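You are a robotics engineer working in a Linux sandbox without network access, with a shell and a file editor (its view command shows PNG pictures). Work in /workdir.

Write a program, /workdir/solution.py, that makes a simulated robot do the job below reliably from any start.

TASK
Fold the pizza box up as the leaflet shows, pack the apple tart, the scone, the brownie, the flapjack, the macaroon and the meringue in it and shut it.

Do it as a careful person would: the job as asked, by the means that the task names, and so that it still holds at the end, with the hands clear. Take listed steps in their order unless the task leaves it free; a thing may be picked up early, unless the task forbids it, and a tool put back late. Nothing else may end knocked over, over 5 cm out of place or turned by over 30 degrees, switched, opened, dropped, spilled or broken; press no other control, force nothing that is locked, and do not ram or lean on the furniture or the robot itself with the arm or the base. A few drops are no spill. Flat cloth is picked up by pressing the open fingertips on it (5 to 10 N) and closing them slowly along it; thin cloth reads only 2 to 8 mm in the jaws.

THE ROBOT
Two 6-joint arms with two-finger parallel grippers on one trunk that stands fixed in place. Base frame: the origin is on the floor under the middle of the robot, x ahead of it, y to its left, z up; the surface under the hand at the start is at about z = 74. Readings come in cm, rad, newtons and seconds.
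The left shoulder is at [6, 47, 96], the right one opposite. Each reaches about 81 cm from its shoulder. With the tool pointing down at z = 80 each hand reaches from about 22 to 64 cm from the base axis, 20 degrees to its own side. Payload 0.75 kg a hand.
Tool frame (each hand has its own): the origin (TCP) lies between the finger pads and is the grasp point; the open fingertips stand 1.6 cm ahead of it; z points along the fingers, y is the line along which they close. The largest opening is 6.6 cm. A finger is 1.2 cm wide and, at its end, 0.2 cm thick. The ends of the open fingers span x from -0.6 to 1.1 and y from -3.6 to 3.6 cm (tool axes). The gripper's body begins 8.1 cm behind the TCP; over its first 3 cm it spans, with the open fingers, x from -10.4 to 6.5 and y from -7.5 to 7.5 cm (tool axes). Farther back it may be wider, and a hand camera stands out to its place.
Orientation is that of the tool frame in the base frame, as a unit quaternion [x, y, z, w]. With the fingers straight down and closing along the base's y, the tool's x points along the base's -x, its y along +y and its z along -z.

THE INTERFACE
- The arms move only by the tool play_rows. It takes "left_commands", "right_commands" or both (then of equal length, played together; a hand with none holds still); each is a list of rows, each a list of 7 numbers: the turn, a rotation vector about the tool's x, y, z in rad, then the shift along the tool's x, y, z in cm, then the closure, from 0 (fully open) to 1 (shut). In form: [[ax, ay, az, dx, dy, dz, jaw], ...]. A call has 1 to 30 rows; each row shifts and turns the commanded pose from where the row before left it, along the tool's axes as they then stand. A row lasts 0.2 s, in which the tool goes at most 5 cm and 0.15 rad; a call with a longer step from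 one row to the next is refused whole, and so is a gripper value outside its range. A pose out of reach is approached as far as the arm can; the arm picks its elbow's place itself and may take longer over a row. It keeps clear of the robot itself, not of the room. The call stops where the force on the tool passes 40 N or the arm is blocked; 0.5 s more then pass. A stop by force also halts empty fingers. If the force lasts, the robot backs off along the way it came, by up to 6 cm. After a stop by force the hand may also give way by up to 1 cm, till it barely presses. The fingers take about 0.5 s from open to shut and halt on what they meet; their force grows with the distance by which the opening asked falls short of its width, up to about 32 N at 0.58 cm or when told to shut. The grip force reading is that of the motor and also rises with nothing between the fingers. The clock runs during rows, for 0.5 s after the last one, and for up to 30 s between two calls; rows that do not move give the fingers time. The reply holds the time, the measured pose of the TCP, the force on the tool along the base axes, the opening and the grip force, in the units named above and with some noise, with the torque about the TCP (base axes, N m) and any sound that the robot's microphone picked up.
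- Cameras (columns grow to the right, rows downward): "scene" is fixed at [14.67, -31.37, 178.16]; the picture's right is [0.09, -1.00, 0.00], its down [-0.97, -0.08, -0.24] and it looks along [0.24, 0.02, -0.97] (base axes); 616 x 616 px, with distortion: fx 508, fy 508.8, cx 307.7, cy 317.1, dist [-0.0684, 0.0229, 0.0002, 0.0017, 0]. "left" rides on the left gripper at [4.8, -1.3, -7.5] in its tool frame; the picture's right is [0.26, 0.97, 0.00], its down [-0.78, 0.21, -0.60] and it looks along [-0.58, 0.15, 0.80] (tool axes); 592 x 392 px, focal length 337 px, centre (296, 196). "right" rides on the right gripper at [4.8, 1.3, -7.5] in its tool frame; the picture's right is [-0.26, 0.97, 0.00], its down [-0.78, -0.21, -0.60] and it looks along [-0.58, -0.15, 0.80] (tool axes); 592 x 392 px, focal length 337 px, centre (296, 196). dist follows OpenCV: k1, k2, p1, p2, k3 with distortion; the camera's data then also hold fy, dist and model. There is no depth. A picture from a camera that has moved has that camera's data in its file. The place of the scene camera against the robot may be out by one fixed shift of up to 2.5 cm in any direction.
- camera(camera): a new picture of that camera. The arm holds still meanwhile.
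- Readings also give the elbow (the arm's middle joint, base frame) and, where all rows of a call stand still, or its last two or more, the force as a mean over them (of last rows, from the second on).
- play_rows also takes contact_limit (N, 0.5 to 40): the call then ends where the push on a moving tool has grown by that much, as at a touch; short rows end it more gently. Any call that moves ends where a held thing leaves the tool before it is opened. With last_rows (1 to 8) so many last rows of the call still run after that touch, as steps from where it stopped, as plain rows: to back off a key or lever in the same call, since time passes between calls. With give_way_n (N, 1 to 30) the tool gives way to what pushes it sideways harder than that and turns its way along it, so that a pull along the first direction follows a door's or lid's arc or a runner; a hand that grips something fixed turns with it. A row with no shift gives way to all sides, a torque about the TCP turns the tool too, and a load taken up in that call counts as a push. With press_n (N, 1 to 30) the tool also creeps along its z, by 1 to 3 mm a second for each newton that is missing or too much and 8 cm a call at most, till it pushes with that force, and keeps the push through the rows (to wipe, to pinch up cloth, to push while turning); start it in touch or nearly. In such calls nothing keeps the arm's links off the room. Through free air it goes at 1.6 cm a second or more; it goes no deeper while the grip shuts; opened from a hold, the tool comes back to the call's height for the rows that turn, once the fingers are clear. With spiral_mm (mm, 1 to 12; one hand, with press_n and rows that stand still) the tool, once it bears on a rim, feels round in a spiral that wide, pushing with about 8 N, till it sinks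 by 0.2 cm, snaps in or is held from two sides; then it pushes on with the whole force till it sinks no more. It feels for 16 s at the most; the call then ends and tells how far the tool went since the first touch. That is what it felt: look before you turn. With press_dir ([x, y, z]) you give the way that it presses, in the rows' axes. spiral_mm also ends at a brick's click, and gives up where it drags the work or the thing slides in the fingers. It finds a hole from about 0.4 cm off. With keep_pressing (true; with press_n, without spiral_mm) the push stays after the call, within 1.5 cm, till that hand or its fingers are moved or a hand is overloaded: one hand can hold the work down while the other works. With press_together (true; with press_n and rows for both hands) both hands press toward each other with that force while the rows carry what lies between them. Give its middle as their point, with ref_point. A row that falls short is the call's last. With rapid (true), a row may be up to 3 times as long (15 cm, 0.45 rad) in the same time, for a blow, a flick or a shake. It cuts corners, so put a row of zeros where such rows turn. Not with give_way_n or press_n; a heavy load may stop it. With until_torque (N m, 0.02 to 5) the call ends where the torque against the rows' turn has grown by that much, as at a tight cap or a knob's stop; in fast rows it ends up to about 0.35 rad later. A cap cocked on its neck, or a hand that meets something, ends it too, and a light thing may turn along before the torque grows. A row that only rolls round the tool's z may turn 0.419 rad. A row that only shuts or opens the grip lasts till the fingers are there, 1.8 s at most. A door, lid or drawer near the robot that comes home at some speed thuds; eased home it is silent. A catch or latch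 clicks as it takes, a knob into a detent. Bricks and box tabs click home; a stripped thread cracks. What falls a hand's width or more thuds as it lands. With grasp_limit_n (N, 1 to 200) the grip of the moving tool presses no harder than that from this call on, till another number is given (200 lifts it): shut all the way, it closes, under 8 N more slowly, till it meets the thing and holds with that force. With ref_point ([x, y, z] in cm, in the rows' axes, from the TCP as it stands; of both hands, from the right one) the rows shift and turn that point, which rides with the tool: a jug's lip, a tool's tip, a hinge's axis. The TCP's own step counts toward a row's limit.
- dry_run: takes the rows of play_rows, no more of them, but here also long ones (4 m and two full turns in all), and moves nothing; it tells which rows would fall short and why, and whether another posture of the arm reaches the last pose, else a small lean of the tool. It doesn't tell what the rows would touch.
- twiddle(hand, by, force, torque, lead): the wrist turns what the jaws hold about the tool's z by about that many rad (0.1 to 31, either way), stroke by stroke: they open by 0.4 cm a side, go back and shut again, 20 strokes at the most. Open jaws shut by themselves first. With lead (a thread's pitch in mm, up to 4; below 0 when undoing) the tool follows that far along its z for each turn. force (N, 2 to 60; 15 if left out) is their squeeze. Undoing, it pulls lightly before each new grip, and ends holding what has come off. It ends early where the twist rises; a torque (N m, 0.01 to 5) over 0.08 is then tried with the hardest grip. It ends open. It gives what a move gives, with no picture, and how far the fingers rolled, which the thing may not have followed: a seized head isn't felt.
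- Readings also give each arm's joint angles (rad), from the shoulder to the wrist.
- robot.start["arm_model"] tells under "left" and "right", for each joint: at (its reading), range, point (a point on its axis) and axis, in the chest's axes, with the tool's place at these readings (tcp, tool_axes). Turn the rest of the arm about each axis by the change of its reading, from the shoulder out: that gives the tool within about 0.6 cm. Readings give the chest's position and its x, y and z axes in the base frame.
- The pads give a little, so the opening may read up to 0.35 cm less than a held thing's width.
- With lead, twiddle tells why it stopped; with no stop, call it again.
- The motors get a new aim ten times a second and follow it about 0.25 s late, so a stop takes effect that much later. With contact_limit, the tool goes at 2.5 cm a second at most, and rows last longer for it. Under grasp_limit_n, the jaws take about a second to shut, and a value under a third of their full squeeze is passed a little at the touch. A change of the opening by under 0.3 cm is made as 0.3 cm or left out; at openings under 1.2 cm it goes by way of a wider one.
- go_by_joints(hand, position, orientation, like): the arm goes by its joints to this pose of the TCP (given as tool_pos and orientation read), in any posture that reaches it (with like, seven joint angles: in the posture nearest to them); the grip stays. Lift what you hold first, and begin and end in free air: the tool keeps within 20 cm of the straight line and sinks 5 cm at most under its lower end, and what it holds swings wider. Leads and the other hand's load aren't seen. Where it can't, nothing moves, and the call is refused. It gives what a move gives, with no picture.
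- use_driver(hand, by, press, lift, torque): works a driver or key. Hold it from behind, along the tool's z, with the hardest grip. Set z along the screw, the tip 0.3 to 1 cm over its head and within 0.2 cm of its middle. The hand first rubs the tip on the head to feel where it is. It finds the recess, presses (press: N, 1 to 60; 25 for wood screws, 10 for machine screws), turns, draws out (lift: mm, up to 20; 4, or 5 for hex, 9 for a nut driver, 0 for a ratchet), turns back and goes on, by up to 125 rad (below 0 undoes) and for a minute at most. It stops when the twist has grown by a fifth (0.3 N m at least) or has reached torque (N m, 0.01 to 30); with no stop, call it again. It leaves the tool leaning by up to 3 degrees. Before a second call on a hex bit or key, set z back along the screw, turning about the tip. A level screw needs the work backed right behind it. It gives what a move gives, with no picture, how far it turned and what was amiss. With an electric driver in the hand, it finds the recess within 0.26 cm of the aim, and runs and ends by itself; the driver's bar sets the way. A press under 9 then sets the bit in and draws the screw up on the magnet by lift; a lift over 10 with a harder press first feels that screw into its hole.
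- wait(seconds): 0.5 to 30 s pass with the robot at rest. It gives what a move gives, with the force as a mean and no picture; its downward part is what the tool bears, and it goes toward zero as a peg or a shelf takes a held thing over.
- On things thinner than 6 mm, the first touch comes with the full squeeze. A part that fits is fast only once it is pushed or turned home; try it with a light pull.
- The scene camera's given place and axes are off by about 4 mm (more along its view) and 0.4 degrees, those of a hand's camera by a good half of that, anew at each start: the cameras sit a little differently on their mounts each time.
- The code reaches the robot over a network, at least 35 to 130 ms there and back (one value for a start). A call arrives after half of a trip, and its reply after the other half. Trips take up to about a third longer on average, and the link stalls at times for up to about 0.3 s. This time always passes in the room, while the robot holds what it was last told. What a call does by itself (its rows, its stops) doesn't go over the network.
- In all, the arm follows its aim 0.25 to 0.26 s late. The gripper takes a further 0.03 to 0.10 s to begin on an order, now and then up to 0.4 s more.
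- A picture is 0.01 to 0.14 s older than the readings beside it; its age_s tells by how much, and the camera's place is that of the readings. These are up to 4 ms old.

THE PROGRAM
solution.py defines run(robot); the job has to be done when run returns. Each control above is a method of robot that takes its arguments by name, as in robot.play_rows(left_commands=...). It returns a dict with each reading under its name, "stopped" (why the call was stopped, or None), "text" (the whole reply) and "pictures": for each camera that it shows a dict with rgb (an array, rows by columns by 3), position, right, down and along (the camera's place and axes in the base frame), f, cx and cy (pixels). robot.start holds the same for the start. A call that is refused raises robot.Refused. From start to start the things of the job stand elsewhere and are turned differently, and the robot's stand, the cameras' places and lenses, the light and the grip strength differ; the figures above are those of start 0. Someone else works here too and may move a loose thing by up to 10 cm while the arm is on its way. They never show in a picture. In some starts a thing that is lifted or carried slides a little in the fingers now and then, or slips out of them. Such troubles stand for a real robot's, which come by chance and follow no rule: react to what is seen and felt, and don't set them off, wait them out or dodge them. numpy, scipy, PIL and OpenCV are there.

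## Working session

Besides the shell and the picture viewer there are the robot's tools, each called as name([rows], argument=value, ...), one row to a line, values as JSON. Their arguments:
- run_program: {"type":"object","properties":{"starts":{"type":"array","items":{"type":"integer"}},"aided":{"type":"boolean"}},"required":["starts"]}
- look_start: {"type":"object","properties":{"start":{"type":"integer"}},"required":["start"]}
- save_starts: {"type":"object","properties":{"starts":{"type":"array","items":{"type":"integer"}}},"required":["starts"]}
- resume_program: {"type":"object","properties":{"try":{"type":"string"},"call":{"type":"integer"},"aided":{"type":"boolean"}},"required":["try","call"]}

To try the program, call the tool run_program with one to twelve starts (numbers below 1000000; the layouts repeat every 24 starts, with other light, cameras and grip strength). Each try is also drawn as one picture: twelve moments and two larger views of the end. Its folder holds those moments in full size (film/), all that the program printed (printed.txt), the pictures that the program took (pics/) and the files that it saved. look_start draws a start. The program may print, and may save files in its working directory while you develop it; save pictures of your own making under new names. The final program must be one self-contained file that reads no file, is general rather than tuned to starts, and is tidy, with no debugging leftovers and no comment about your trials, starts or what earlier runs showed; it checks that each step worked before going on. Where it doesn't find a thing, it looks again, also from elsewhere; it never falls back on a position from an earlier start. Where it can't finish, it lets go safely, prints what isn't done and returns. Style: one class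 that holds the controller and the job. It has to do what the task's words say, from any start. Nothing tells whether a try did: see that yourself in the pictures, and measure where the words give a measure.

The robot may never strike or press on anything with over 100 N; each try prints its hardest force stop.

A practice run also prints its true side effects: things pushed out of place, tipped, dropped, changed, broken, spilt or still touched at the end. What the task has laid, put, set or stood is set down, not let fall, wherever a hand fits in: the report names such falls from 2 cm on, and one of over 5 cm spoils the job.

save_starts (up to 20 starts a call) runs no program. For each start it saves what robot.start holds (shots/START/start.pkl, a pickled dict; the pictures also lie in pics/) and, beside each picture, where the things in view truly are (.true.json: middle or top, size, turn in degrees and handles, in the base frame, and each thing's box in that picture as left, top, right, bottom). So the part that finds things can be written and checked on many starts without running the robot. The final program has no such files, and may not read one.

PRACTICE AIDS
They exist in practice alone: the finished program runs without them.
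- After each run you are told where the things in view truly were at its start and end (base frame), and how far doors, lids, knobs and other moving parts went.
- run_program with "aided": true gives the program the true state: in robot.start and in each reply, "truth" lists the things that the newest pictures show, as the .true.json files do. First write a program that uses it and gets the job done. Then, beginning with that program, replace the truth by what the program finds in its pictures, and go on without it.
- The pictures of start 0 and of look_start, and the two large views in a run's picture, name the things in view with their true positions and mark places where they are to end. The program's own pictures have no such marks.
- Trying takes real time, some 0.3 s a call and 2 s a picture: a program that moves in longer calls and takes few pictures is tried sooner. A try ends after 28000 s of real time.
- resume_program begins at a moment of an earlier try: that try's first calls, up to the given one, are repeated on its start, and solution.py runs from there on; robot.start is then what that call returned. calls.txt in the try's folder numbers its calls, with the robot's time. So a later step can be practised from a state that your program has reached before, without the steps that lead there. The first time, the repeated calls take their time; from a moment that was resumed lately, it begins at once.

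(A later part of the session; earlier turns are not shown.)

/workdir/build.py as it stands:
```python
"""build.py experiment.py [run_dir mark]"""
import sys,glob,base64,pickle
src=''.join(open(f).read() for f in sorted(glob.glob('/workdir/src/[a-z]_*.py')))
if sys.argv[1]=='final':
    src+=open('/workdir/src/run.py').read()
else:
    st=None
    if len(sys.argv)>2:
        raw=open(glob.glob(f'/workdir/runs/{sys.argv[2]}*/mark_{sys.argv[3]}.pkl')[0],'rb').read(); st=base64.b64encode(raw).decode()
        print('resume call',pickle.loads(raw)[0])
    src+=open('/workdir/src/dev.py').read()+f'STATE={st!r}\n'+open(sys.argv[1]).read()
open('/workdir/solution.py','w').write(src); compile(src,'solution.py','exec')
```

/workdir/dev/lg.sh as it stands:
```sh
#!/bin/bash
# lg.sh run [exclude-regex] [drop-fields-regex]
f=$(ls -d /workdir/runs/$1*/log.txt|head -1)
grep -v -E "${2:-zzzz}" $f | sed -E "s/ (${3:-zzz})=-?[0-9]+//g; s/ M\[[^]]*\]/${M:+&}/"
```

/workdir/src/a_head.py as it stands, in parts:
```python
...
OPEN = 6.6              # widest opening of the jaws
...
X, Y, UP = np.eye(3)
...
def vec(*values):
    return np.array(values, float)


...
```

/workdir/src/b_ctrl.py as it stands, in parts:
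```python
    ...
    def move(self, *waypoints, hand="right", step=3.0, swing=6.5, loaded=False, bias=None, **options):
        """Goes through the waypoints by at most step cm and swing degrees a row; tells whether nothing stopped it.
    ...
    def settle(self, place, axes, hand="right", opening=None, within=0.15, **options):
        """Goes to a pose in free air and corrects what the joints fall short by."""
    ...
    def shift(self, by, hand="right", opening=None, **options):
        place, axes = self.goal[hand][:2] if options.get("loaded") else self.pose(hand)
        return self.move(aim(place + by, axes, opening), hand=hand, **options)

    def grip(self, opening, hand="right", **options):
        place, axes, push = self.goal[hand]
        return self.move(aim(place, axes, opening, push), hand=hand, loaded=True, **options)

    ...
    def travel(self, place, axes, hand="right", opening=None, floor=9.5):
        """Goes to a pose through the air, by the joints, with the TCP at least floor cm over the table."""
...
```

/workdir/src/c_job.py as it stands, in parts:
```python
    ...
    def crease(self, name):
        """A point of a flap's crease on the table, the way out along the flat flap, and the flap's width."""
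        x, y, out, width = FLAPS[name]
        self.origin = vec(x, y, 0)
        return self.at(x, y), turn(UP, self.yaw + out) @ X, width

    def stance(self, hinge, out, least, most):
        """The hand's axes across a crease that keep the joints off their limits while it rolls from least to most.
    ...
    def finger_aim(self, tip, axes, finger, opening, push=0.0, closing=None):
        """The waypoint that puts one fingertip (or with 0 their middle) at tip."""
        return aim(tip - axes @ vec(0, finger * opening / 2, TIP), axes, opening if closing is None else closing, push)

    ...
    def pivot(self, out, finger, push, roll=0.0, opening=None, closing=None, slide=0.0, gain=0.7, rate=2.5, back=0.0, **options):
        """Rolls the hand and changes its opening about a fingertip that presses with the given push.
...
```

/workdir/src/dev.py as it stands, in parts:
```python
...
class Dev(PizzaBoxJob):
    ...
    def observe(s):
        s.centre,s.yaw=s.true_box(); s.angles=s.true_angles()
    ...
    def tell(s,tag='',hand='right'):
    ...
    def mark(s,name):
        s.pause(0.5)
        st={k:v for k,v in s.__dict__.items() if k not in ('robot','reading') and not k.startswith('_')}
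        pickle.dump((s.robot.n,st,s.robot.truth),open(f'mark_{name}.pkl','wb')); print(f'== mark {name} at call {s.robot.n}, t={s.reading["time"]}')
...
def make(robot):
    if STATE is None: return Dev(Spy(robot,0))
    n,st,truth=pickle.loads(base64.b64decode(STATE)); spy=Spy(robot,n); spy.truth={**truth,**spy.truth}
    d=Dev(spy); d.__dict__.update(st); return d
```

View /workdir/tmp/m.png

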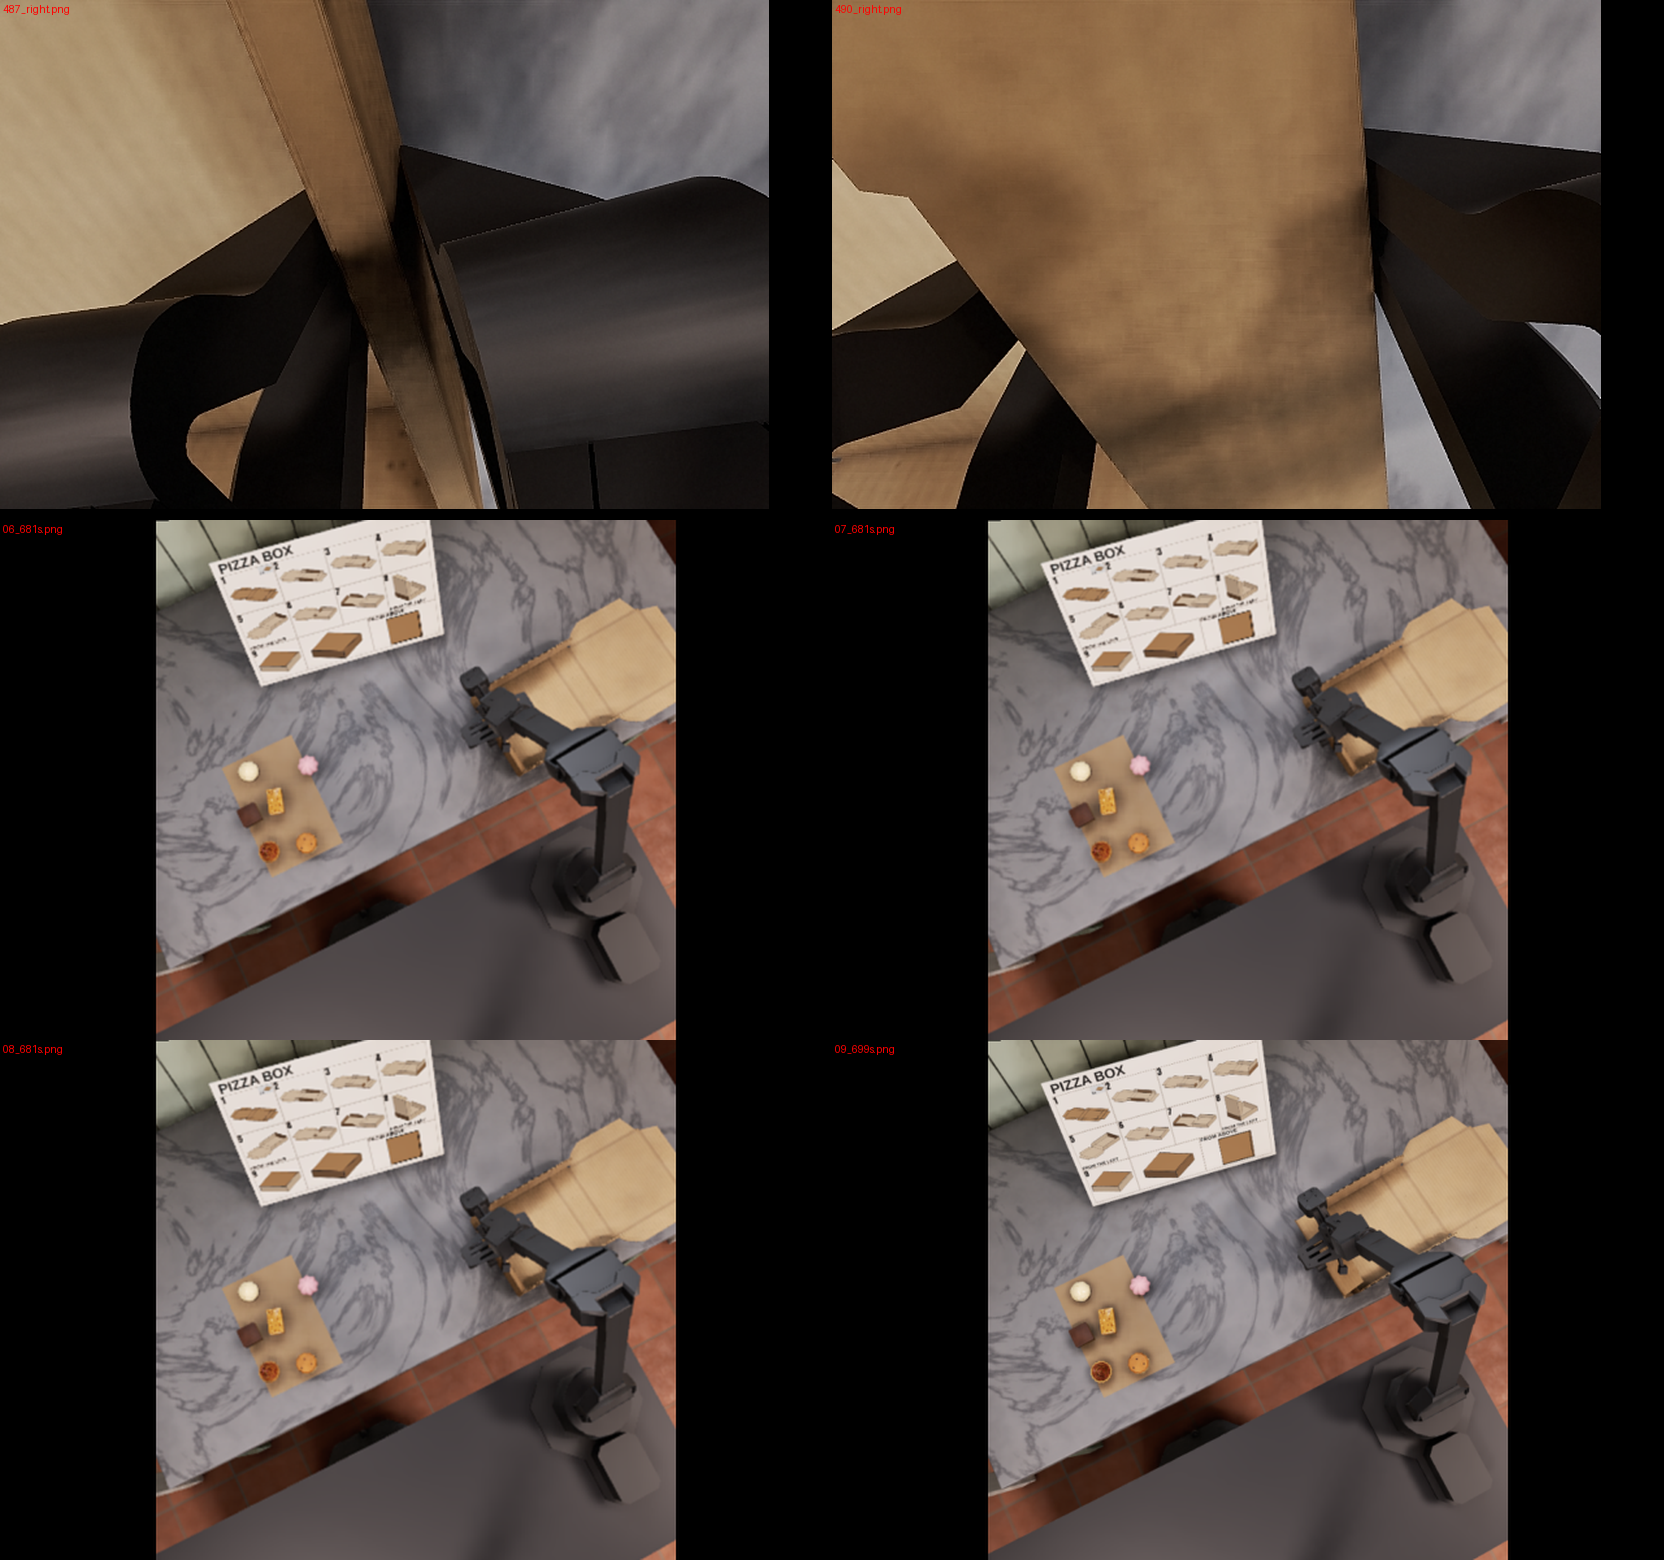

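```bash
cd /workdir; cat > tmp/e.py <<'E'
def run(robot):
    d=make(robot); d.observe()
    hinge,out,_=d.crease('front wall')
    axes,outer,heel,_=d.stance(hinge,out,-20,3)
    for f in (8,16,24,30):
        d.pivot(out,0,-f*UP,closing=0); d.tell(f'push {f}')
    for g in (20,12,8,5,3):
        d.pivot(out,0,-10*UP,closing=0,grasp_limit_n=g); d.tell(f'grip {g}')
    d.robot.camera(camera='right')
    d.grip(1.1); d.tell('open');d.grip(1.5); d.tell('open'); d.grip(2.5); d.tell('open')
E
python3 build.py tmp/e.py 060 pinched
```

```text
resume call 422
```

resume_program(try="runs/060_start9", call=422, aided=true)

```text
start 9: the program ran to its end; ended at 707 s after 13 calls; force stops 0; side effects: none; picture: runs/061_start9/film.png
truly, at the start (base frame, cm): pizza box middle [51.5, -33.4, 74.1], turned 176.0 degrees; apple tart middle [40.4, 6.2, 74.9], turned -104.0 degrees; pizza box inside top [51.5, -33.5, 74.3], turned 176.0 degrees; scone middle [38.5, -1.5, 75.2], turned -29.0 degrees; brownie middle [49.2, 6.7, 75.0], turned -88.0 degrees; flapjack middle [49.5, 0.7, 74.9], turned -17.0 degrees; macaroon middle [58.0, 3.3, 75.2], turned -73.0 degrees; meringue middle [53.5, -8.6, 75.2], turned -98.0 degrees; folded green t-shirt middle [45.6, 86.1, 77.0], turned -89.0 degrees; folded blue t-shirt middle [46.1, 86.6, 75.0], turned -91.0 degrees; pizza box right front ear middle [40.2, -19.8, 74.1], turned to -0.0 degrees (shut 90.0, open 0.0); pizza box right side middle [39.4, -32.6, 74.1], turned to 0.0 degrees (shut 90.0, open 0.0); pizza box wall top middle [52.6, -17.9, 74.1], turned to -0.0 degrees (shut 90.0, open 0.0); pizza box inner wall middle [52.7, -15.1, 74.1], turned to 0.0 degrees (shut 90.0, open 0.0); pizza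 box front wall middle [52.4, -20.7, 74.1], turned to -0.0 degrees (shut 90.0, open 0.0); pizza box right back ear middle [38.6, -45.2, 74.1], turned to 0.0 degrees (shut 90.0, open 0.0)
truly, at the end (base frame, cm): pizza box middle [41.7, -57.1, 74.2], turned -175.0 degrees; apple tart middle [40.4, 6.2, 74.9], turned -104.0 degrees; pizza box inside top [41.8, -57.2, 74.3], turned -175.0 degrees; scone middle [38.5, -1.5, 75.2], turned -29.0 degrees; brownie middle [49.2, 6.7, 75.0], turned -88.0 degrees; flapjack middle [49.5, 0.7, 74.9], turned -17.0 degrees; macaroon middle [58.0, 3.3, 75.2], turned -73.0 degrees; meringue middle [53.5, -8.6, 75.2], turned -98.0 degrees; pizza box front wall middle [40.9, -46.9, 76.7], turned to 89.6 degrees (shut 90.0, open 0.0); pizza box inner wall middle [41.0, -47.6, 76.9], turned to 103.1 degrees (shut 90.0, open 0.0); pizza box wall top middle [40.9, -47.2, 79.2], turned to 75.8 degrees (shut 90.0, open 0.0); pizza box right side middle [32.1, -57.8, 76.7], turned to 88.6 degrees (shut 90.0, open 0.0); pizza box left side middle [51.4, -56.3, 76.7], turned to 88.6 degrees (shut 90.0, open 0.0); pizza box back wall middle [42.8, -69.7, 74.2], turned to -0.1 degrees (shut 90.0, open 0.0); pizza box right back ear middle [33.0, -70.4, 76.7], turned to -0.9 degrees (shut 90.0, open 0.0); pizza box left back ear middle [52.5, -68.8, 76.7], turned to -1.0 degrees (shut 90.0, open 0.0)
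truly, parts that move: pizza box right front ear turns from 90 (shut) to 0 (open) degrees: -0 at the start, -0 to -0 on the way, -0 at the end; pizza box right side turns from 90 (shut) to 0 (open) degrees: 0 at the start, 0 to 92 on the way, 88.6 at the end; pizza box wall top turns from 90 (shut) to 0 (open) degrees: -0 at the start, -0 to 77.4 on the way, 75.8 at the end; pizza box inner wall turns from 90 (shut) to 0 (open) degrees: 0 at the start, 0 to 108.1 on the way, 103.1 at the end; pizza box front wall turns from 90 (shut) to 0 (open) degrees: -0 at the start, -0 to 89.9 on the way, 89.6 at the end; pizza box right back ear turns from 90 (shut) to 0 (open) degrees: 0 at the start, -1 to 0 on the way, -0.9 at the end; pizza box left side turns from 90 (shut) to 0 (open) degrees: 86.4 at the start, 85.2 to 88.6 on the way, 88.6 at the end; pizza box back wall turns from 90 (shut) to 0 (open) degrees: 0 at the start, -0.8 to 1.5 on the way, -0.1 at the end
```

```bash
cd /workdir; dev/lg.sh 061 zzz "zzz"; tail -15 runs/061*/calls.txt | cut -c1-200
```

```text
423 push 8: op 0.81/32 F[1 0 2] [0.3 0.8 1.4][0.3 -0.1 1.4] box 41.8,-57.0,184.5 Rs=88 Wt=72 Iw=108 Fw=90 Ls=88
424 push 16: op 0.81/32 F[4 0 11] [0.2 0.8 1.4][0.2 -0.1 1.4] box 41.8,-57.0,184.6 Rs=88 Wt=72 Iw=108 Fw=90 Ls=88
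425 push 24: op 0.81/32 F[3 -1 17] [0.2 0.8 1.4][0.2 -0.1 1.4] box 41.7,-57.0,184.6 Rs=88 Wt=73 Iw=108 Fw=90 Ls=88
426 push 30: op 0.81/32 F[2 0 23] [0.2 0.8 1.3][0.2 -0. 1.3] box 41.7,-57.0,184.6 Rs=88 Wt=73 Iw=107 Fw=90 Ls=88
427 grip 20: op 0.84/20 F[-2 0 15] [0.2 0.8 1.3][0.2 -0.1 1.3] box 41.7,-57.0,184.6 Rs=88 Wt=74 Iw=106 Fw=90 Ls=88
428 grip 12: op 0.87/14 F[-2 0 12] [0.2 0.8 1.3][0.2 -0.1 1.3] box 41.7,-57.0,184.6 Rs=88 Wt=75 Iw=105 Fw=90 Ls=88
429 grip 8: op 0.87/10 F[1 0 10] [0.2 0.8 1.3][0.2 -0.1 1.3] box 41.7,-57.0,184.6 Rs=89 Wt=75 Iw=105 Fw=90 Ls=89
430 grip 5: op 0.90/6 F[0 0 8] [0.2 0.8 1.2][0.2 -0.1 1.2] box 41.7,-57.0,184.6 Rs=89 Wt=76 Iw=104 Fw=90 Ls=89
431 grip 3: op 0.92/4 F[1 0 4] [0.3 0.8 1.1][0.2 -0.1 1.1] box 41.7,-57.0,184.8 Rs=89 Wt=76 Iw=104 Fw=90 Ls=89
433 open: op 1.04/1 F[2 -1 -4] [0.4 0.9 1.2][0.3 -0.1 1.2] box 41.7,-57.1,184.6 Rs=89 Wt=76 Iw=103 Fw=90 Ls=89
434 open: op 1.54/0 F[1 0 -2] [0.4 1.1 1.2][0.3 -0.5 1.2] box 41.7,-57.1,184.6 Rs=89 Wt=76 Iw=103 Fw=90 Ls=89
435 open: op 2.52/0 F[1 0 -1] [0.4 1.6 1.2][0.3 -0.9 1.2] box 41.7,-57.1,184.6 Rs=89 Wt=76 Iw=103 Fw=90 Ls=89
421 690.1 s play_rows
422 691.2 s wait
423 692.5 s play_rows
424 694.0 s play_rows
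425 695.4 s play_rows
426 696.9 s play_rows
427 698.3 s play_rows
428 699.5 s play_rows
429 700.8 s play_rows
430 702.0 s play_rows
431 703.3 s play_rows
432 703.4 s camera
433 704.9 s play_rows
434 706.0 s play_rows
435 707.0 s play_rows
```

```bash
cd /workdir; cat > tmp/e.py <<'E'
def run(robot):
    d=make(robot); d.observe()
    hinge,out,_=d.crease('front wall')
    d.pivot(out,0,-14*UP,closing=0,grasp_limit_n=4); d.tell('ease')
    d.pivot(out,0,-10*UP,closing=0,grasp_limit_n=4); d.tell('ease')
    d.grip(3.0,grasp_limit_n=200); d.tell('open'); d.shift(6*UP); d.tell('up'); d.mark('caught'); d.robot.camera(camera='right')
    d.observe(); hinge,out,_=d.crease('front wall')
    axes,outer,heel,_=d.stance(hinge,np.cross(UP,out),-3,3)
    top=hinge-0.5*out+UP*5.5
    mid=axes@vec(0.25,0,0)
    a=d.finger_aim(top-mid+UP*1.0,axes,0,OPEN)
    d.travel(*a[:2],opening=OPEN); d.settle(*a[:2]); d.tell('above')
    d.move(d.finger_aim(top-mid,axes,0,OPEN,4),step=0.4); d.tell('touch')
    for f in (10,18,26,33,33):
        d.pivot(out,0,-f*UP,gain=0.9); d.tell(f'press {f}')
    d.shift(4*UP); d.tell('off'); d.mark('seated'); d.tell('seated')
    d.robot.camera(camera='right')
E
python3 build.py tmp/e.py 060 pinched
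```

```text
resume call 422
```

resume_program(try="runs/060_start9", call=422, aided=true)

```text
start 9: the program ran to its end; ended at 714 s after 19 calls; force stops 0; side effects: none; picture: runs/062_start9/film.png
truly, at the start (base frame, cm): pizza box middle [51.5, -33.4, 74.1], turned 176.0 degrees; apple tart middle [40.4, 6.2, 74.9], turned -104.0 degrees; pizza box inside top [51.5, -33.5, 74.3], turned 176.0 degrees; scone middle [38.5, -1.5, 75.2], turned -29.0 degrees; brownie middle [49.2, 6.7, 75.0], turned -88.0 degrees; flapjack middle [49.5, 0.7, 74.9], turned -17.0 degrees; macaroon middle [58.0, 3.3, 75.2], turned -73.0 degrees; meringue middle [53.5, -8.6, 75.2], turned -98.0 degrees; folded green t-shirt middle [45.6, 86.1, 77.0], turned -89.0 degrees; folded blue t-shirt middle [46.1, 86.6, 75.0], turned -91.0 degrees; pizza box right front ear middle [40.2, -19.8, 74.1], turned to -0.0 degrees (shut 90.0, open 0.0); pizza box right side middle [39.4, -32.6, 74.1], turned to 0.0 degrees (shut 90.0, open 0.0); pizza box wall top middle [52.6, -17.9, 74.1], turned to -0.0 degrees (shut 90.0, open 0.0); pizza box inner wall middle [52.7, -15.1, 74.1], turned to 0.0 degrees (shut 90.0, open 0.0); pizza box front wall middle [52.4, -20.7, 74.1], turned to -0.0 degrees (shut 90.0, open 0.0); pizza box right back ear middle [38.6, -45.2, 74.1], turned to 0.0 degrees (shut 90.0, open 0.0)
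truly, at the end (base frame, cm): pizza box middle [41.0, -57.1, 74.2], turned -174.0 degrees; apple tart middle [40.4, 6.2, 74.9], turned -104.0 degrees; scone middle [38.5, -1.5, 75.2], turned -29.0 degrees; brownie middle [49.2, 6.7, 75.0], turned -88.0 degrees; flapjack middle [49.5, 0.7, 74.9], turned -17.0 degrees; macaroon middle [58.0, 3.3, 75.2], turned -73.0 degrees; meringue middle [53.5, -8.6, 75.2], turned -98.0 degrees; pizza box wall top middle [40.0, -47.3, 79.1], turned to 90.6 degrees (shut 90.0, open 0.0); pizza box inner wall middle [40.0, -47.7, 76.7], turned to 88.6 degrees (shut 90.0, open 0.0); pizza box front wall middle [40.0, -47.0, 76.7], turned to 89.4 degrees (shut 90.0, open 0.0); pizza box right side middle [31.3, -58.0, 76.7], turned to 89.2 degrees (shut 90.0, open 0.0); pizza box left side middle [50.6, -56.2, 76.7], turned to 89.2 degrees (shut 90.0, open 0.0); pizza box back wall middle [42.2, -69.7, 74.2], turned to -0.1 degrees (shut 90.0, open 0.0); pizza box right back ear middle [32.5, -70.6, 76.7], turned to -0.9 degrees (shut 90.0, open 0.0); pizza box left back ear middle [51.9, -68.7, 76.7], turned to -1.0 degrees (shut 90.0, open 0.0); folded green t-shirt middle [45.6, 86.1, 77.0], turned -89.0 degrees
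truly, parts that move: pizza box right front ear turns from 90 (shut) to 0 (open) degrees: -0 at the start, -0 to -0 on the way, -0 at the end; pizza box right side turns from 90 (shut) to 0 (open) degrees: 0 at the start, 0 to 89.2 on the way, 89.2 at the end; pizza box wall top turns from 90 (shut) to 0 (open) degrees: -0 at the start, -0 to 90.6 on the way, 90.6 at the end; pizza box inner wall turns from 90 (shut) to 0 (open) degrees: 0 at the start, 0 to 108 on the way, 88.6 at the end; pizza box front wall turns from 90 (shut) to 0 (open) degrees: -0 at the start, -0 to 89.9 on the way, 89.4 at the end; pizza box right back ear turns from 90 (shut) to 0 (open) degrees: 0 at the start, -0.9 to 0 on the way, -0.9 at the end; pizza box left side turns from 90 (shut) to 0 (open) degrees: 88.4 at the start, 88.4 to 89.2 on the way, 89.2 at the end; pizza box back wall turns from 90 (shut) to 0 (open) degrees: -0.6 at the start, -0.6 to -0.1 on the way, -0.1 at the end
== mark caught at call 427, t=697.0
== mark seated at call 440, t=714.0
```

```bash
cd /workdir; dev/lg.sh 062 zzz "zzz"
```

```text
423 ease: op 0.90/6 F[2 -1 7] [0.2 0.8 1.4][0.2 -0.1 1.4] box 41.7,-57.1,184.8 Rs=88 Wt=73 Iw=107 Fw=90 Ls=88
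424 ease: op 0.90/6 F[1 0 7] [0.2 0.8 1.4][0.2 -0.1 1.3] box 41.7,-57.1,184.8 Rs=88 Wt=74 Iw=106 Fw=90 Ls=88
425 open: op 3.00/0 F[3 0 -1] [0.8 1.9 1. ][0.7 -1.1 1. ] box 41.7,-57.0,184.6 Rs=88 Wt=74 Iw=105 Fw=90 Ls=88
426 up: op 3.00/0 F[0 0 -2] [0.7 1.9 7.4][0.6 -1.1 7.4] box 41.7,-57.0,184.6 Rs=88 Wt=74 Iw=105 Fw=90 Ls=88
432 above: op 6.61/0 F[0 -1 -2] [-3.3 0.4 6.4][3.4 0.4 6.5] box 41.7,-57.0,184.6 Rs=88 Wt=74 Iw=105 Fw=90 Ls=88
433 touch: op 6.58/0 F[-1 -1 6] [-3.2 0.2 5.5][3.4 0.2 5.5] box 41.7,-57.0,184.6 Rs=89 Wt=77 Iw=102 Fw=90 Ls=89
  [434] !! heard: click, click
434 press 10: op 6.58/0 F[0 0 12] [-3.2 0.2 5.4][3.4 0.2 5.4] box 41.7,-57.0,184.6 Rs=89 Wt=81 Iw=98 Fw=90 Ls=89
435 press 18: op 6.58/0 F[0 -1 16] [-3.2 0.2 5.4][3.4 0.2 5.4] box 41.7,-57.0,184.8 Rs=89 Wt=81 Iw=98 Fw=90 Ls=89
436 press 26: op 6.61/0 F[2 0 21] [-3.2 0.2 5.4][3.4 0.2 5.4] box 41.7,-57.0,184.8 Rs=89 Wt=84 Iw=95 Fw=90 Ls=89
437 press 33: op 6.61/0 F[5 0 22] [-3.2 0.3 5.4][3.4 0.3 5.3] box 41.7,-57.0,184.6 Rs=89 Wt=86 Iw=93 Fw=90 Ls=89
438 press 33: op 6.61/0 F[1 0 29] [-3.2 0.3 5.3][3.4 0.3 5.3] box 41.7,-57.0,184.6 Rs=89 Wt=90 Iw=89 Fw=90 Ls=89
439 off: op 6.61/0 F[0 0 -3] [-2.5 0.3 7.3][4.1 0.2 7.7] box 41.0,-57.1,185.4 Rs=89 Wt=91 Iw=89 Fw=89 Ls=89
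440 seated: op 6.61/0 F[0 0 -3] [-2.5 0.3 7.3][4.1 0.2 7.7] box 41.0,-57.1,185.4 Rs=89 Wt=91 Iw=89 Fw=89 Ls=89
```

```bash
cd /workdir; ls; ls src dev tmp runs | head -150; wc -l src/*.py build.py
```

```text
build.py
dev
pics
runs
shots
solution.py
src
start0
tmp
dev:
kin.py
lg.sh
lib0.py
lib1.py
mont.py
vis0.py

runs:
003_start4
004_start5
005_start9
006_start9
007_start9
008_start9
009_start9
010_start9
011_start9
012_start9
013_start9
014_start9
015_start16
015_start4
015_start9
016_start0
017_start0
018_start4
019_start9
020_start9
021_start9
022_start9
023_start16
023_start4
023_start9
024_start16
025_start16
026_start16
027_start16
028_start16
029_start16
030_start9
031_start9
032_start9
033_start9
034_start9
035_start9
036_start9
037_start9
038_start9
039_start9
040_start9
041_start9
042_start9
043_start9
044_start9
045_start9
046_start9
047_start9
048_start9
049_start9
050_start9
051_start9
052_start9
053_start9
054_start9
055_start9
056_start9
057_start9
058_start9
059_start9
060_start9
061_start9
062_start9

src:
a_head.py
b_ctrl.py
c_job.py
dev.py

tmp:
H.py
L.py
a.png
c_job_old2.py
c_job_old3.py
e.py
id.py
leaf.png
m.png
m0.png
m1.png
m2.png
m3.png
src_old1
t.py
v.png
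  133 src/a_head.py
  130 src/b_ctrl.py
  249 src/c_job.py
   68 src/dev.py
   12 build.py
  592 total
```

```bash
cd /workdir; cat src/a_head.py src/b_ctrl.py
```

```text
"""Folds a pizza box from its flat blank, packs six pastries in it and shuts it."""
import math

import cv2
import numpy as np
from scipy import ndimage
from scipy.spatial.transform import Rotation

TABLE = 74.0
CARD = 0.3
WALL_TOP = 0.67
OPEN = 6.6              # widest opening of the jaws
TIP = 1.6               # the fingertips stand this far ahead of the TCP
X, Y, UP = np.eye(3)
DOWN = np.diag([-1.0, 1.0, -1.0])

FLAPS = {"right side": (9.65, 0, 0, 5.0), "left side": (-9.65, 0, 180, 5.0),
         "right lid wing": (9.24, 26.5, 0, 4.0), "left lid wing": (-9.24, 26.5, 180, 4.0),
         "lid flap": (0, 34.6, 90, 4.0), "inner wall": (0, -15.84, -90, 4.86), "strip": (0, -15.17, -90, 5.55), "front wall": (0, -10.17, -90, 5.5)}

UPPER_ARM, FOREARM, HAND, ELBOW_OFFSET = 30.594, 30.0, 19.97, 0.1974
JOINT_RANGE = np.array([[-3.054, 3.054], [-1.815, 1.222], [0.035, 3.107],
                        [-3.054, 3.054], [-1.833, 2.199], [-3.054, 3.054]])
JOINT_LAG = np.array([1.5, 11.0, 7.0, 3.0, 3.0, 3.5]) * 1e-3    # rad by which friction holds each joint back
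JOINT_GIVE = np.array([11.0, 3.2, 5.2, 12.0, 5.5, 15.0]) * 1e-3  # rad by which each yields to 1 N m
FLANGE = np.array([[0.0, 0, 1], [0, 1, 0], [-1, 0, 0]])


def vec(*values):
    return np.array(values, float)


def unit(v):
    return v / np.linalg.norm(v)


def sind(degrees):
    return math.sin(math.radians(degrees))


def cosd(degrees):
    return math.cos(math.radians(degrees))


def spin(rotation_vector):
    return cv2.Rodrigues(np.asarray(rotation_vector, float))[0]


def turn(axis, degrees):
    return spin(axis * math.radians(degrees))


def rotvec(matrix):
    return Rotation.from_matrix(matrix).as_rotvec()


def wrap(degrees, period=360):
    return (degrees + period / 2) % period - period / 2


def heading(v):
    return math.degrees(math.atan2(v[1], v[0]))


def mirror(hand):
    return 1 if hand == "right" else -1


def shoulder(hand):
    return vec(6, -47 * mirror(hand), 96)


def forward_kinematics(q, hand):
    m, pitch = mirror(hand), q[1] + q[2] - math.pi / 2
    waist = spin(UP * m * q[0])
    wrist = shoulder(hand) + waist @ vec(UPPER_ARM * math.sin(q[1] + ELBOW_OFFSET) + FOREARM * math.cos(pitch), 0,
                                         UPPER_ARM * math.cos(q[1] + ELBOW_OFFSET) - FOREARM * math.sin(pitch))
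    axes = waist @ spin(Y * pitch) @ spin(X * m * q[3]) @ spin(Y * q[4]) @ spin(X * m * q[5]) @ FLANGE
    return wrist + HAND * axes[:, 2], axes


def inverse_kinematics(place, axes, hand, near=None):
    """Joint angles for a tool pose, nearest to `near`; None where the wrist is out of reach."""
    m, wrist = mirror(hand), place - HAND * axes[:, 2] - shoulder(hand)
    waist, radius, span = math.atan2(wrist[1], wrist[0]), math.hypot(*wrist[:2]), np.linalg.norm(wrist)
    if not 2 < span < UPPER_ARM + FOREARM - 1e-3:
        return None
    lean = math.atan2(radius, wrist[2]) - math.acos((UPPER_ARM ** 2 + span ** 2 - FOREARM ** 2) / (2 * UPPER_ARM * span))
    pitch = math.atan2(UPPER_ARM * math.cos(lean) - wrist[2], radius - UPPER_ARM * math.sin(lean))
    rest = (spin(UP * waist) @ spin(Y * pitch)).T @ axes @ FLANGE.T
    q = vec(m * waist, lean - ELBOW_OFFSET, pitch - lean + ELBOW_OFFSET + math.pi / 2,
            m * math.atan2(rest[1, 0], -rest[2, 0]), math.acos(np.clip(rest[0, 0], -1, 1)),
            m * math.atan2(rest[0, 1], rest[0, 2]))
    if near is None:
        return q
    postures = [q, q * vec(1, 1, 1, 1, -1, 1) + vec(0, 0, 0, math.pi, 0, math.pi)]
    for posture in postures:
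        posture[[3, 5]] += 2 * math.pi * np.round((near - posture)[[3, 5]] / (2 * math.pi))
    return min(postures, key=lambda posture: np.abs(posture - near).sum())


def joint_margin(q):
    return -1.0 if q is None else float(np.minimum(q - JOINT_RANGE[:, 0], JOINT_RANGE[:, 1] - q).min())


def gravity_sag(q):
    """How far the shoulder and the elbow come to rest below their command."""
    pitch = q[1] + q[2] - math.pi / 2
    from_elbow = FOREARM * math.cos(pitch) + 10 * math.cos(pitch + q[4])
    return vec(0, 4.5e-4 * (UPPER_ARM * math.sin(q[1] + ELBOW_OFFSET) + from_elbow), 2e-4 * from_elbow, 0, 0, 0)


def joint_strain(q, hand, push):
    """How far the joints yield when the fingertips push with this force (N)."""
    def work(angles):
        place, axes = forward_kinematics(angles, hand)
        return (place + TIP * axes[:, 2]) @ push / 100

    if not push.any():
        return np.zeros(6)
    return JOINT_GIVE * vec(*((work(q + 1e-4 * one) - work(q)) / 1e-4 for one in np.eye(6)))


def aim(place, axes, opening=None, push=0.0):
    """A waypoint: the pose of the TCP, the opening (None keeps it) and the fingertips' push (a number: downward)."""
    return place, axes, opening, -UP * push if np.isscalar(push) else push


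class Unfinished(Exception):
    """A step of the job could not be done."""


class PizzaBoxJob:

    # ---------------------------------------------------------------- the arms

    def start_arms(self):
        self.reading = self.robot.start
        self.closure = {"left": 0.0, "right": 0.0}
        self.drag = {hand: np.zeros(6) for hand in self.closure}     # which way each joint last moved
        self.goal, self.command, self.was = {}, {}, {hand: self.joints(hand) for hand in self.closure}
        for hand in self.closure:
            self.rebase(hand)

    def pose(self, hand="right"):
        return (np.array(self.reading[hand + "_tool_pos"], float),
                Rotation.from_quat(self.reading[hand + "_orientation"]).as_matrix())

    def joints(self, hand="right"):
        return np.delete(np.array(self.reading[hand + "_joint angles"], float), 2)

    def opening(self, hand="right"):
        return self.reading[hand + "_opening"]

    def force(self, hand="right"):
        return np.array(self.reading.get(hand + "_mean force", self.reading[hand + "_wrist_force"]), float)

    def solve(self, place, axes, hand, near=None):
        q = inverse_kinematics(place, axes, hand, near)
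        if q is None:
            raise Unfinished("a place is out of the arm's reach")
        return q

    def command_for(self, q, hand):
        """The pose to command so that the soft joints come to rest at q."""
        return forward_kinematics(q - gravity_sag(q) + JOINT_LAG * self.drag[hand], hand)

    def rebase(self, hand):
        """Takes a free hand's measured pose as the start of its next move."""
        q = self.joints(hand)
        exact = inverse_kinematics(*self.pose(hand), hand, q)
        q = q if exact is None else exact
        told = inverse_kinematics(*self.command[hand], hand, q) if hand in self.command else None
        if told is not None:
            stood = np.abs(q - self.was[hand]) < 0.006
            self.drag[hand] = np.where(stood, np.clip((told + gravity_sag(q) - q) / JOINT_LAG, -1, 1), self.drag[hand])
        self.goal[hand] = (*self.pose(hand), np.zeros(3))
        self.command[hand] = self.command_for(q, hand)

    def feel(self, hand="right"):
        """Takes a pressing hand's measured pose and push as the start of its next move.

        Returns by how much the joints' command lies beyond what these two explain."""
        q, push = self.solve(*self.pose(hand), hand, self.joints(hand)), -self.force(hand)
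        self.goal[hand] = (*self.pose(hand), push)
        return self.solve(*self.command[hand], hand, q) - q - joint_strain(q, hand, push)

    def move(self, *waypoints, hand="right", step=3.0, swing=6.5, loaded=False, bias=None, **options):
        """Goes through the waypoints by at most step cm and swing degrees a row; tells whether nothing stopped it.

        A loaded hand goes on from where it was told to be, a free one from where it is."""
        if not loaded:
            self.rebase(hand)
        (place, axes, push), sent, closure = self.goal[hand], self.command[hand], self.closure[hand]
        self.was[hand] = self.joints(hand)
        q = self.solve(place, axes, hand, self.was[hand])
        strained = q + joint_strain(q, hand, push)
        rows, states = [], []
        for to_place, to_axes, opening, to_push in waypoints:
            to_closure = closure if opening is None else float(np.clip(1 - opening / OPEN, 0, 1))
            twist = rotvec(axes.T @ to_axes)
            count = math.ceil(max(np.linalg.norm(to_place - place) / step, math.degrees(np.linalg.norm(twist)) / swing,
                                  np.linalg.norm(to_push - push) / 8, 0.5) - 1e-6)
            for part in np.arange(1, count + 1) / count:
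                goal = place + (to_place - place) * part, axes @ spin(twist * part), push + (to_push - push) * part
                q, before = self.solve(*goal[:2], hand, q), strained
                strained = q + joint_strain(q, hand, goal[2])
                self.drag[hand] = np.clip(self.drag[hand] + (strained - before) / 0.003, -1, 1)
                command = self.command_for(strained, hand) if bias is None else forward_kinematics(strained + bias, hand)
                jaw = closure + (to_closure - closure) * part
                roll, way = rotvec(sent[1].T @ command[1]), command[0] - sent[0]
                pieces = math.ceil(max(np.linalg.norm(roll) / 0.148, np.linalg.norm(way) / 4.9, 1))
                for _ in range(pieces):
                    rows.append([float(v) for v in (*(roll / pieces), *(sent[1].T @ way / pieces), jaw)])
                    sent = sent[0] + way / pieces, sent[1] @ spin(roll / pieces)
                    states.append((goal, sent, jaw, self.drag[hand]))
            place, axes, push, closure = to_place, to_axes, to_push, to_closure
        for first in range(0, len(rows), 30):
            batch = rows[first:first + 30]
            self.reading = self.robot.play_rows(**{hand + "_commands": batch}, **options)
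            self.goal[hand], self.command[hand], self.closure[hand], self.drag[hand] = states[first + len(batch) - 1]
            if self.reading["stopped"] or "out of reach" in self.reading["text"]:
                self.goal[hand], self.command[hand] = (*self.pose(hand), np.zeros(3)), self.pose(hand)
                self.drag[hand] = np.clip(gravity_sag(self.joints(hand)) / JOINT_LAG, -1, 1)
                if self.closure[hand] < 1:
                    self.closure[hand] = float(np.clip(1 - self.opening(hand) / OPEN, 0, 1))
                return False
        return True

    def settle(self, place, axes, hand="right", opening=None, within=0.15, **options):
        """Goes to a pose in free air and corrects what the joints fall short by."""
        for _ in range(3):
            self.move(aim(place, axes, opening), hand=hand, **options)
            now, now_axes = self.pose(hand)
            tips = now + TIP * now_axes[:, 2] - place - TIP * axes[:, 2]
            if np.linalg.norm(tips) < within and np.linalg.norm(rotvec(now_axes.T @ axes)) < 0.015:
                return

    def shift(self, by, hand="right", opening=None, **options):
        place, axes = self.goal[hand][:2] if options.get("loaded") else self.pose(hand)
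        return self.move(aim(place + by, axes, opening), hand=hand, **options)

    def grip(self, opening, hand="right", **options):
        place, axes, push = self.goal[hand]
        return self.move(aim(place, axes, opening, push), hand=hand, loaded=True, **options)

    def pause(self, seconds):
        self.reading = self.robot.wait(seconds=seconds)

    def travel(self, place, axes, hand="right", opening=None, floor=9.5):
        """Goes to a pose through the air, by the joints, with the TCP at least floor cm over the table."""
        now, now_axes = self.pose(hand)
        start, end = (vec(*p[:2], max(p[2], TABLE + floor)) for p in (now, place))
        first, last = self.solve(start, now_axes, hand, self.joints(hand)), self.solve(end, axes, hand)
        way = [aim(start, now_axes)] if start[2] > now[2] + 0.1 else []
        count = math.ceil(max(np.abs(last - first).max() / 0.11, np.linalg.norm(end - start) / 3.5, 1))
        for part in np.arange(1, count + 1) / count:
            on_way, way_axes = forward_kinematics(first + (last - first) * part, hand)
            on_way[2] = max(on_way[2], TABLE + floor)
            way.append(aim(on_way, way_axes, opening))
        if end[2] > place[2]:
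            way.append(aim(place, axes, opening))
        return self.move(*way, hand=hand, step=4.0, swing=7.5)
```

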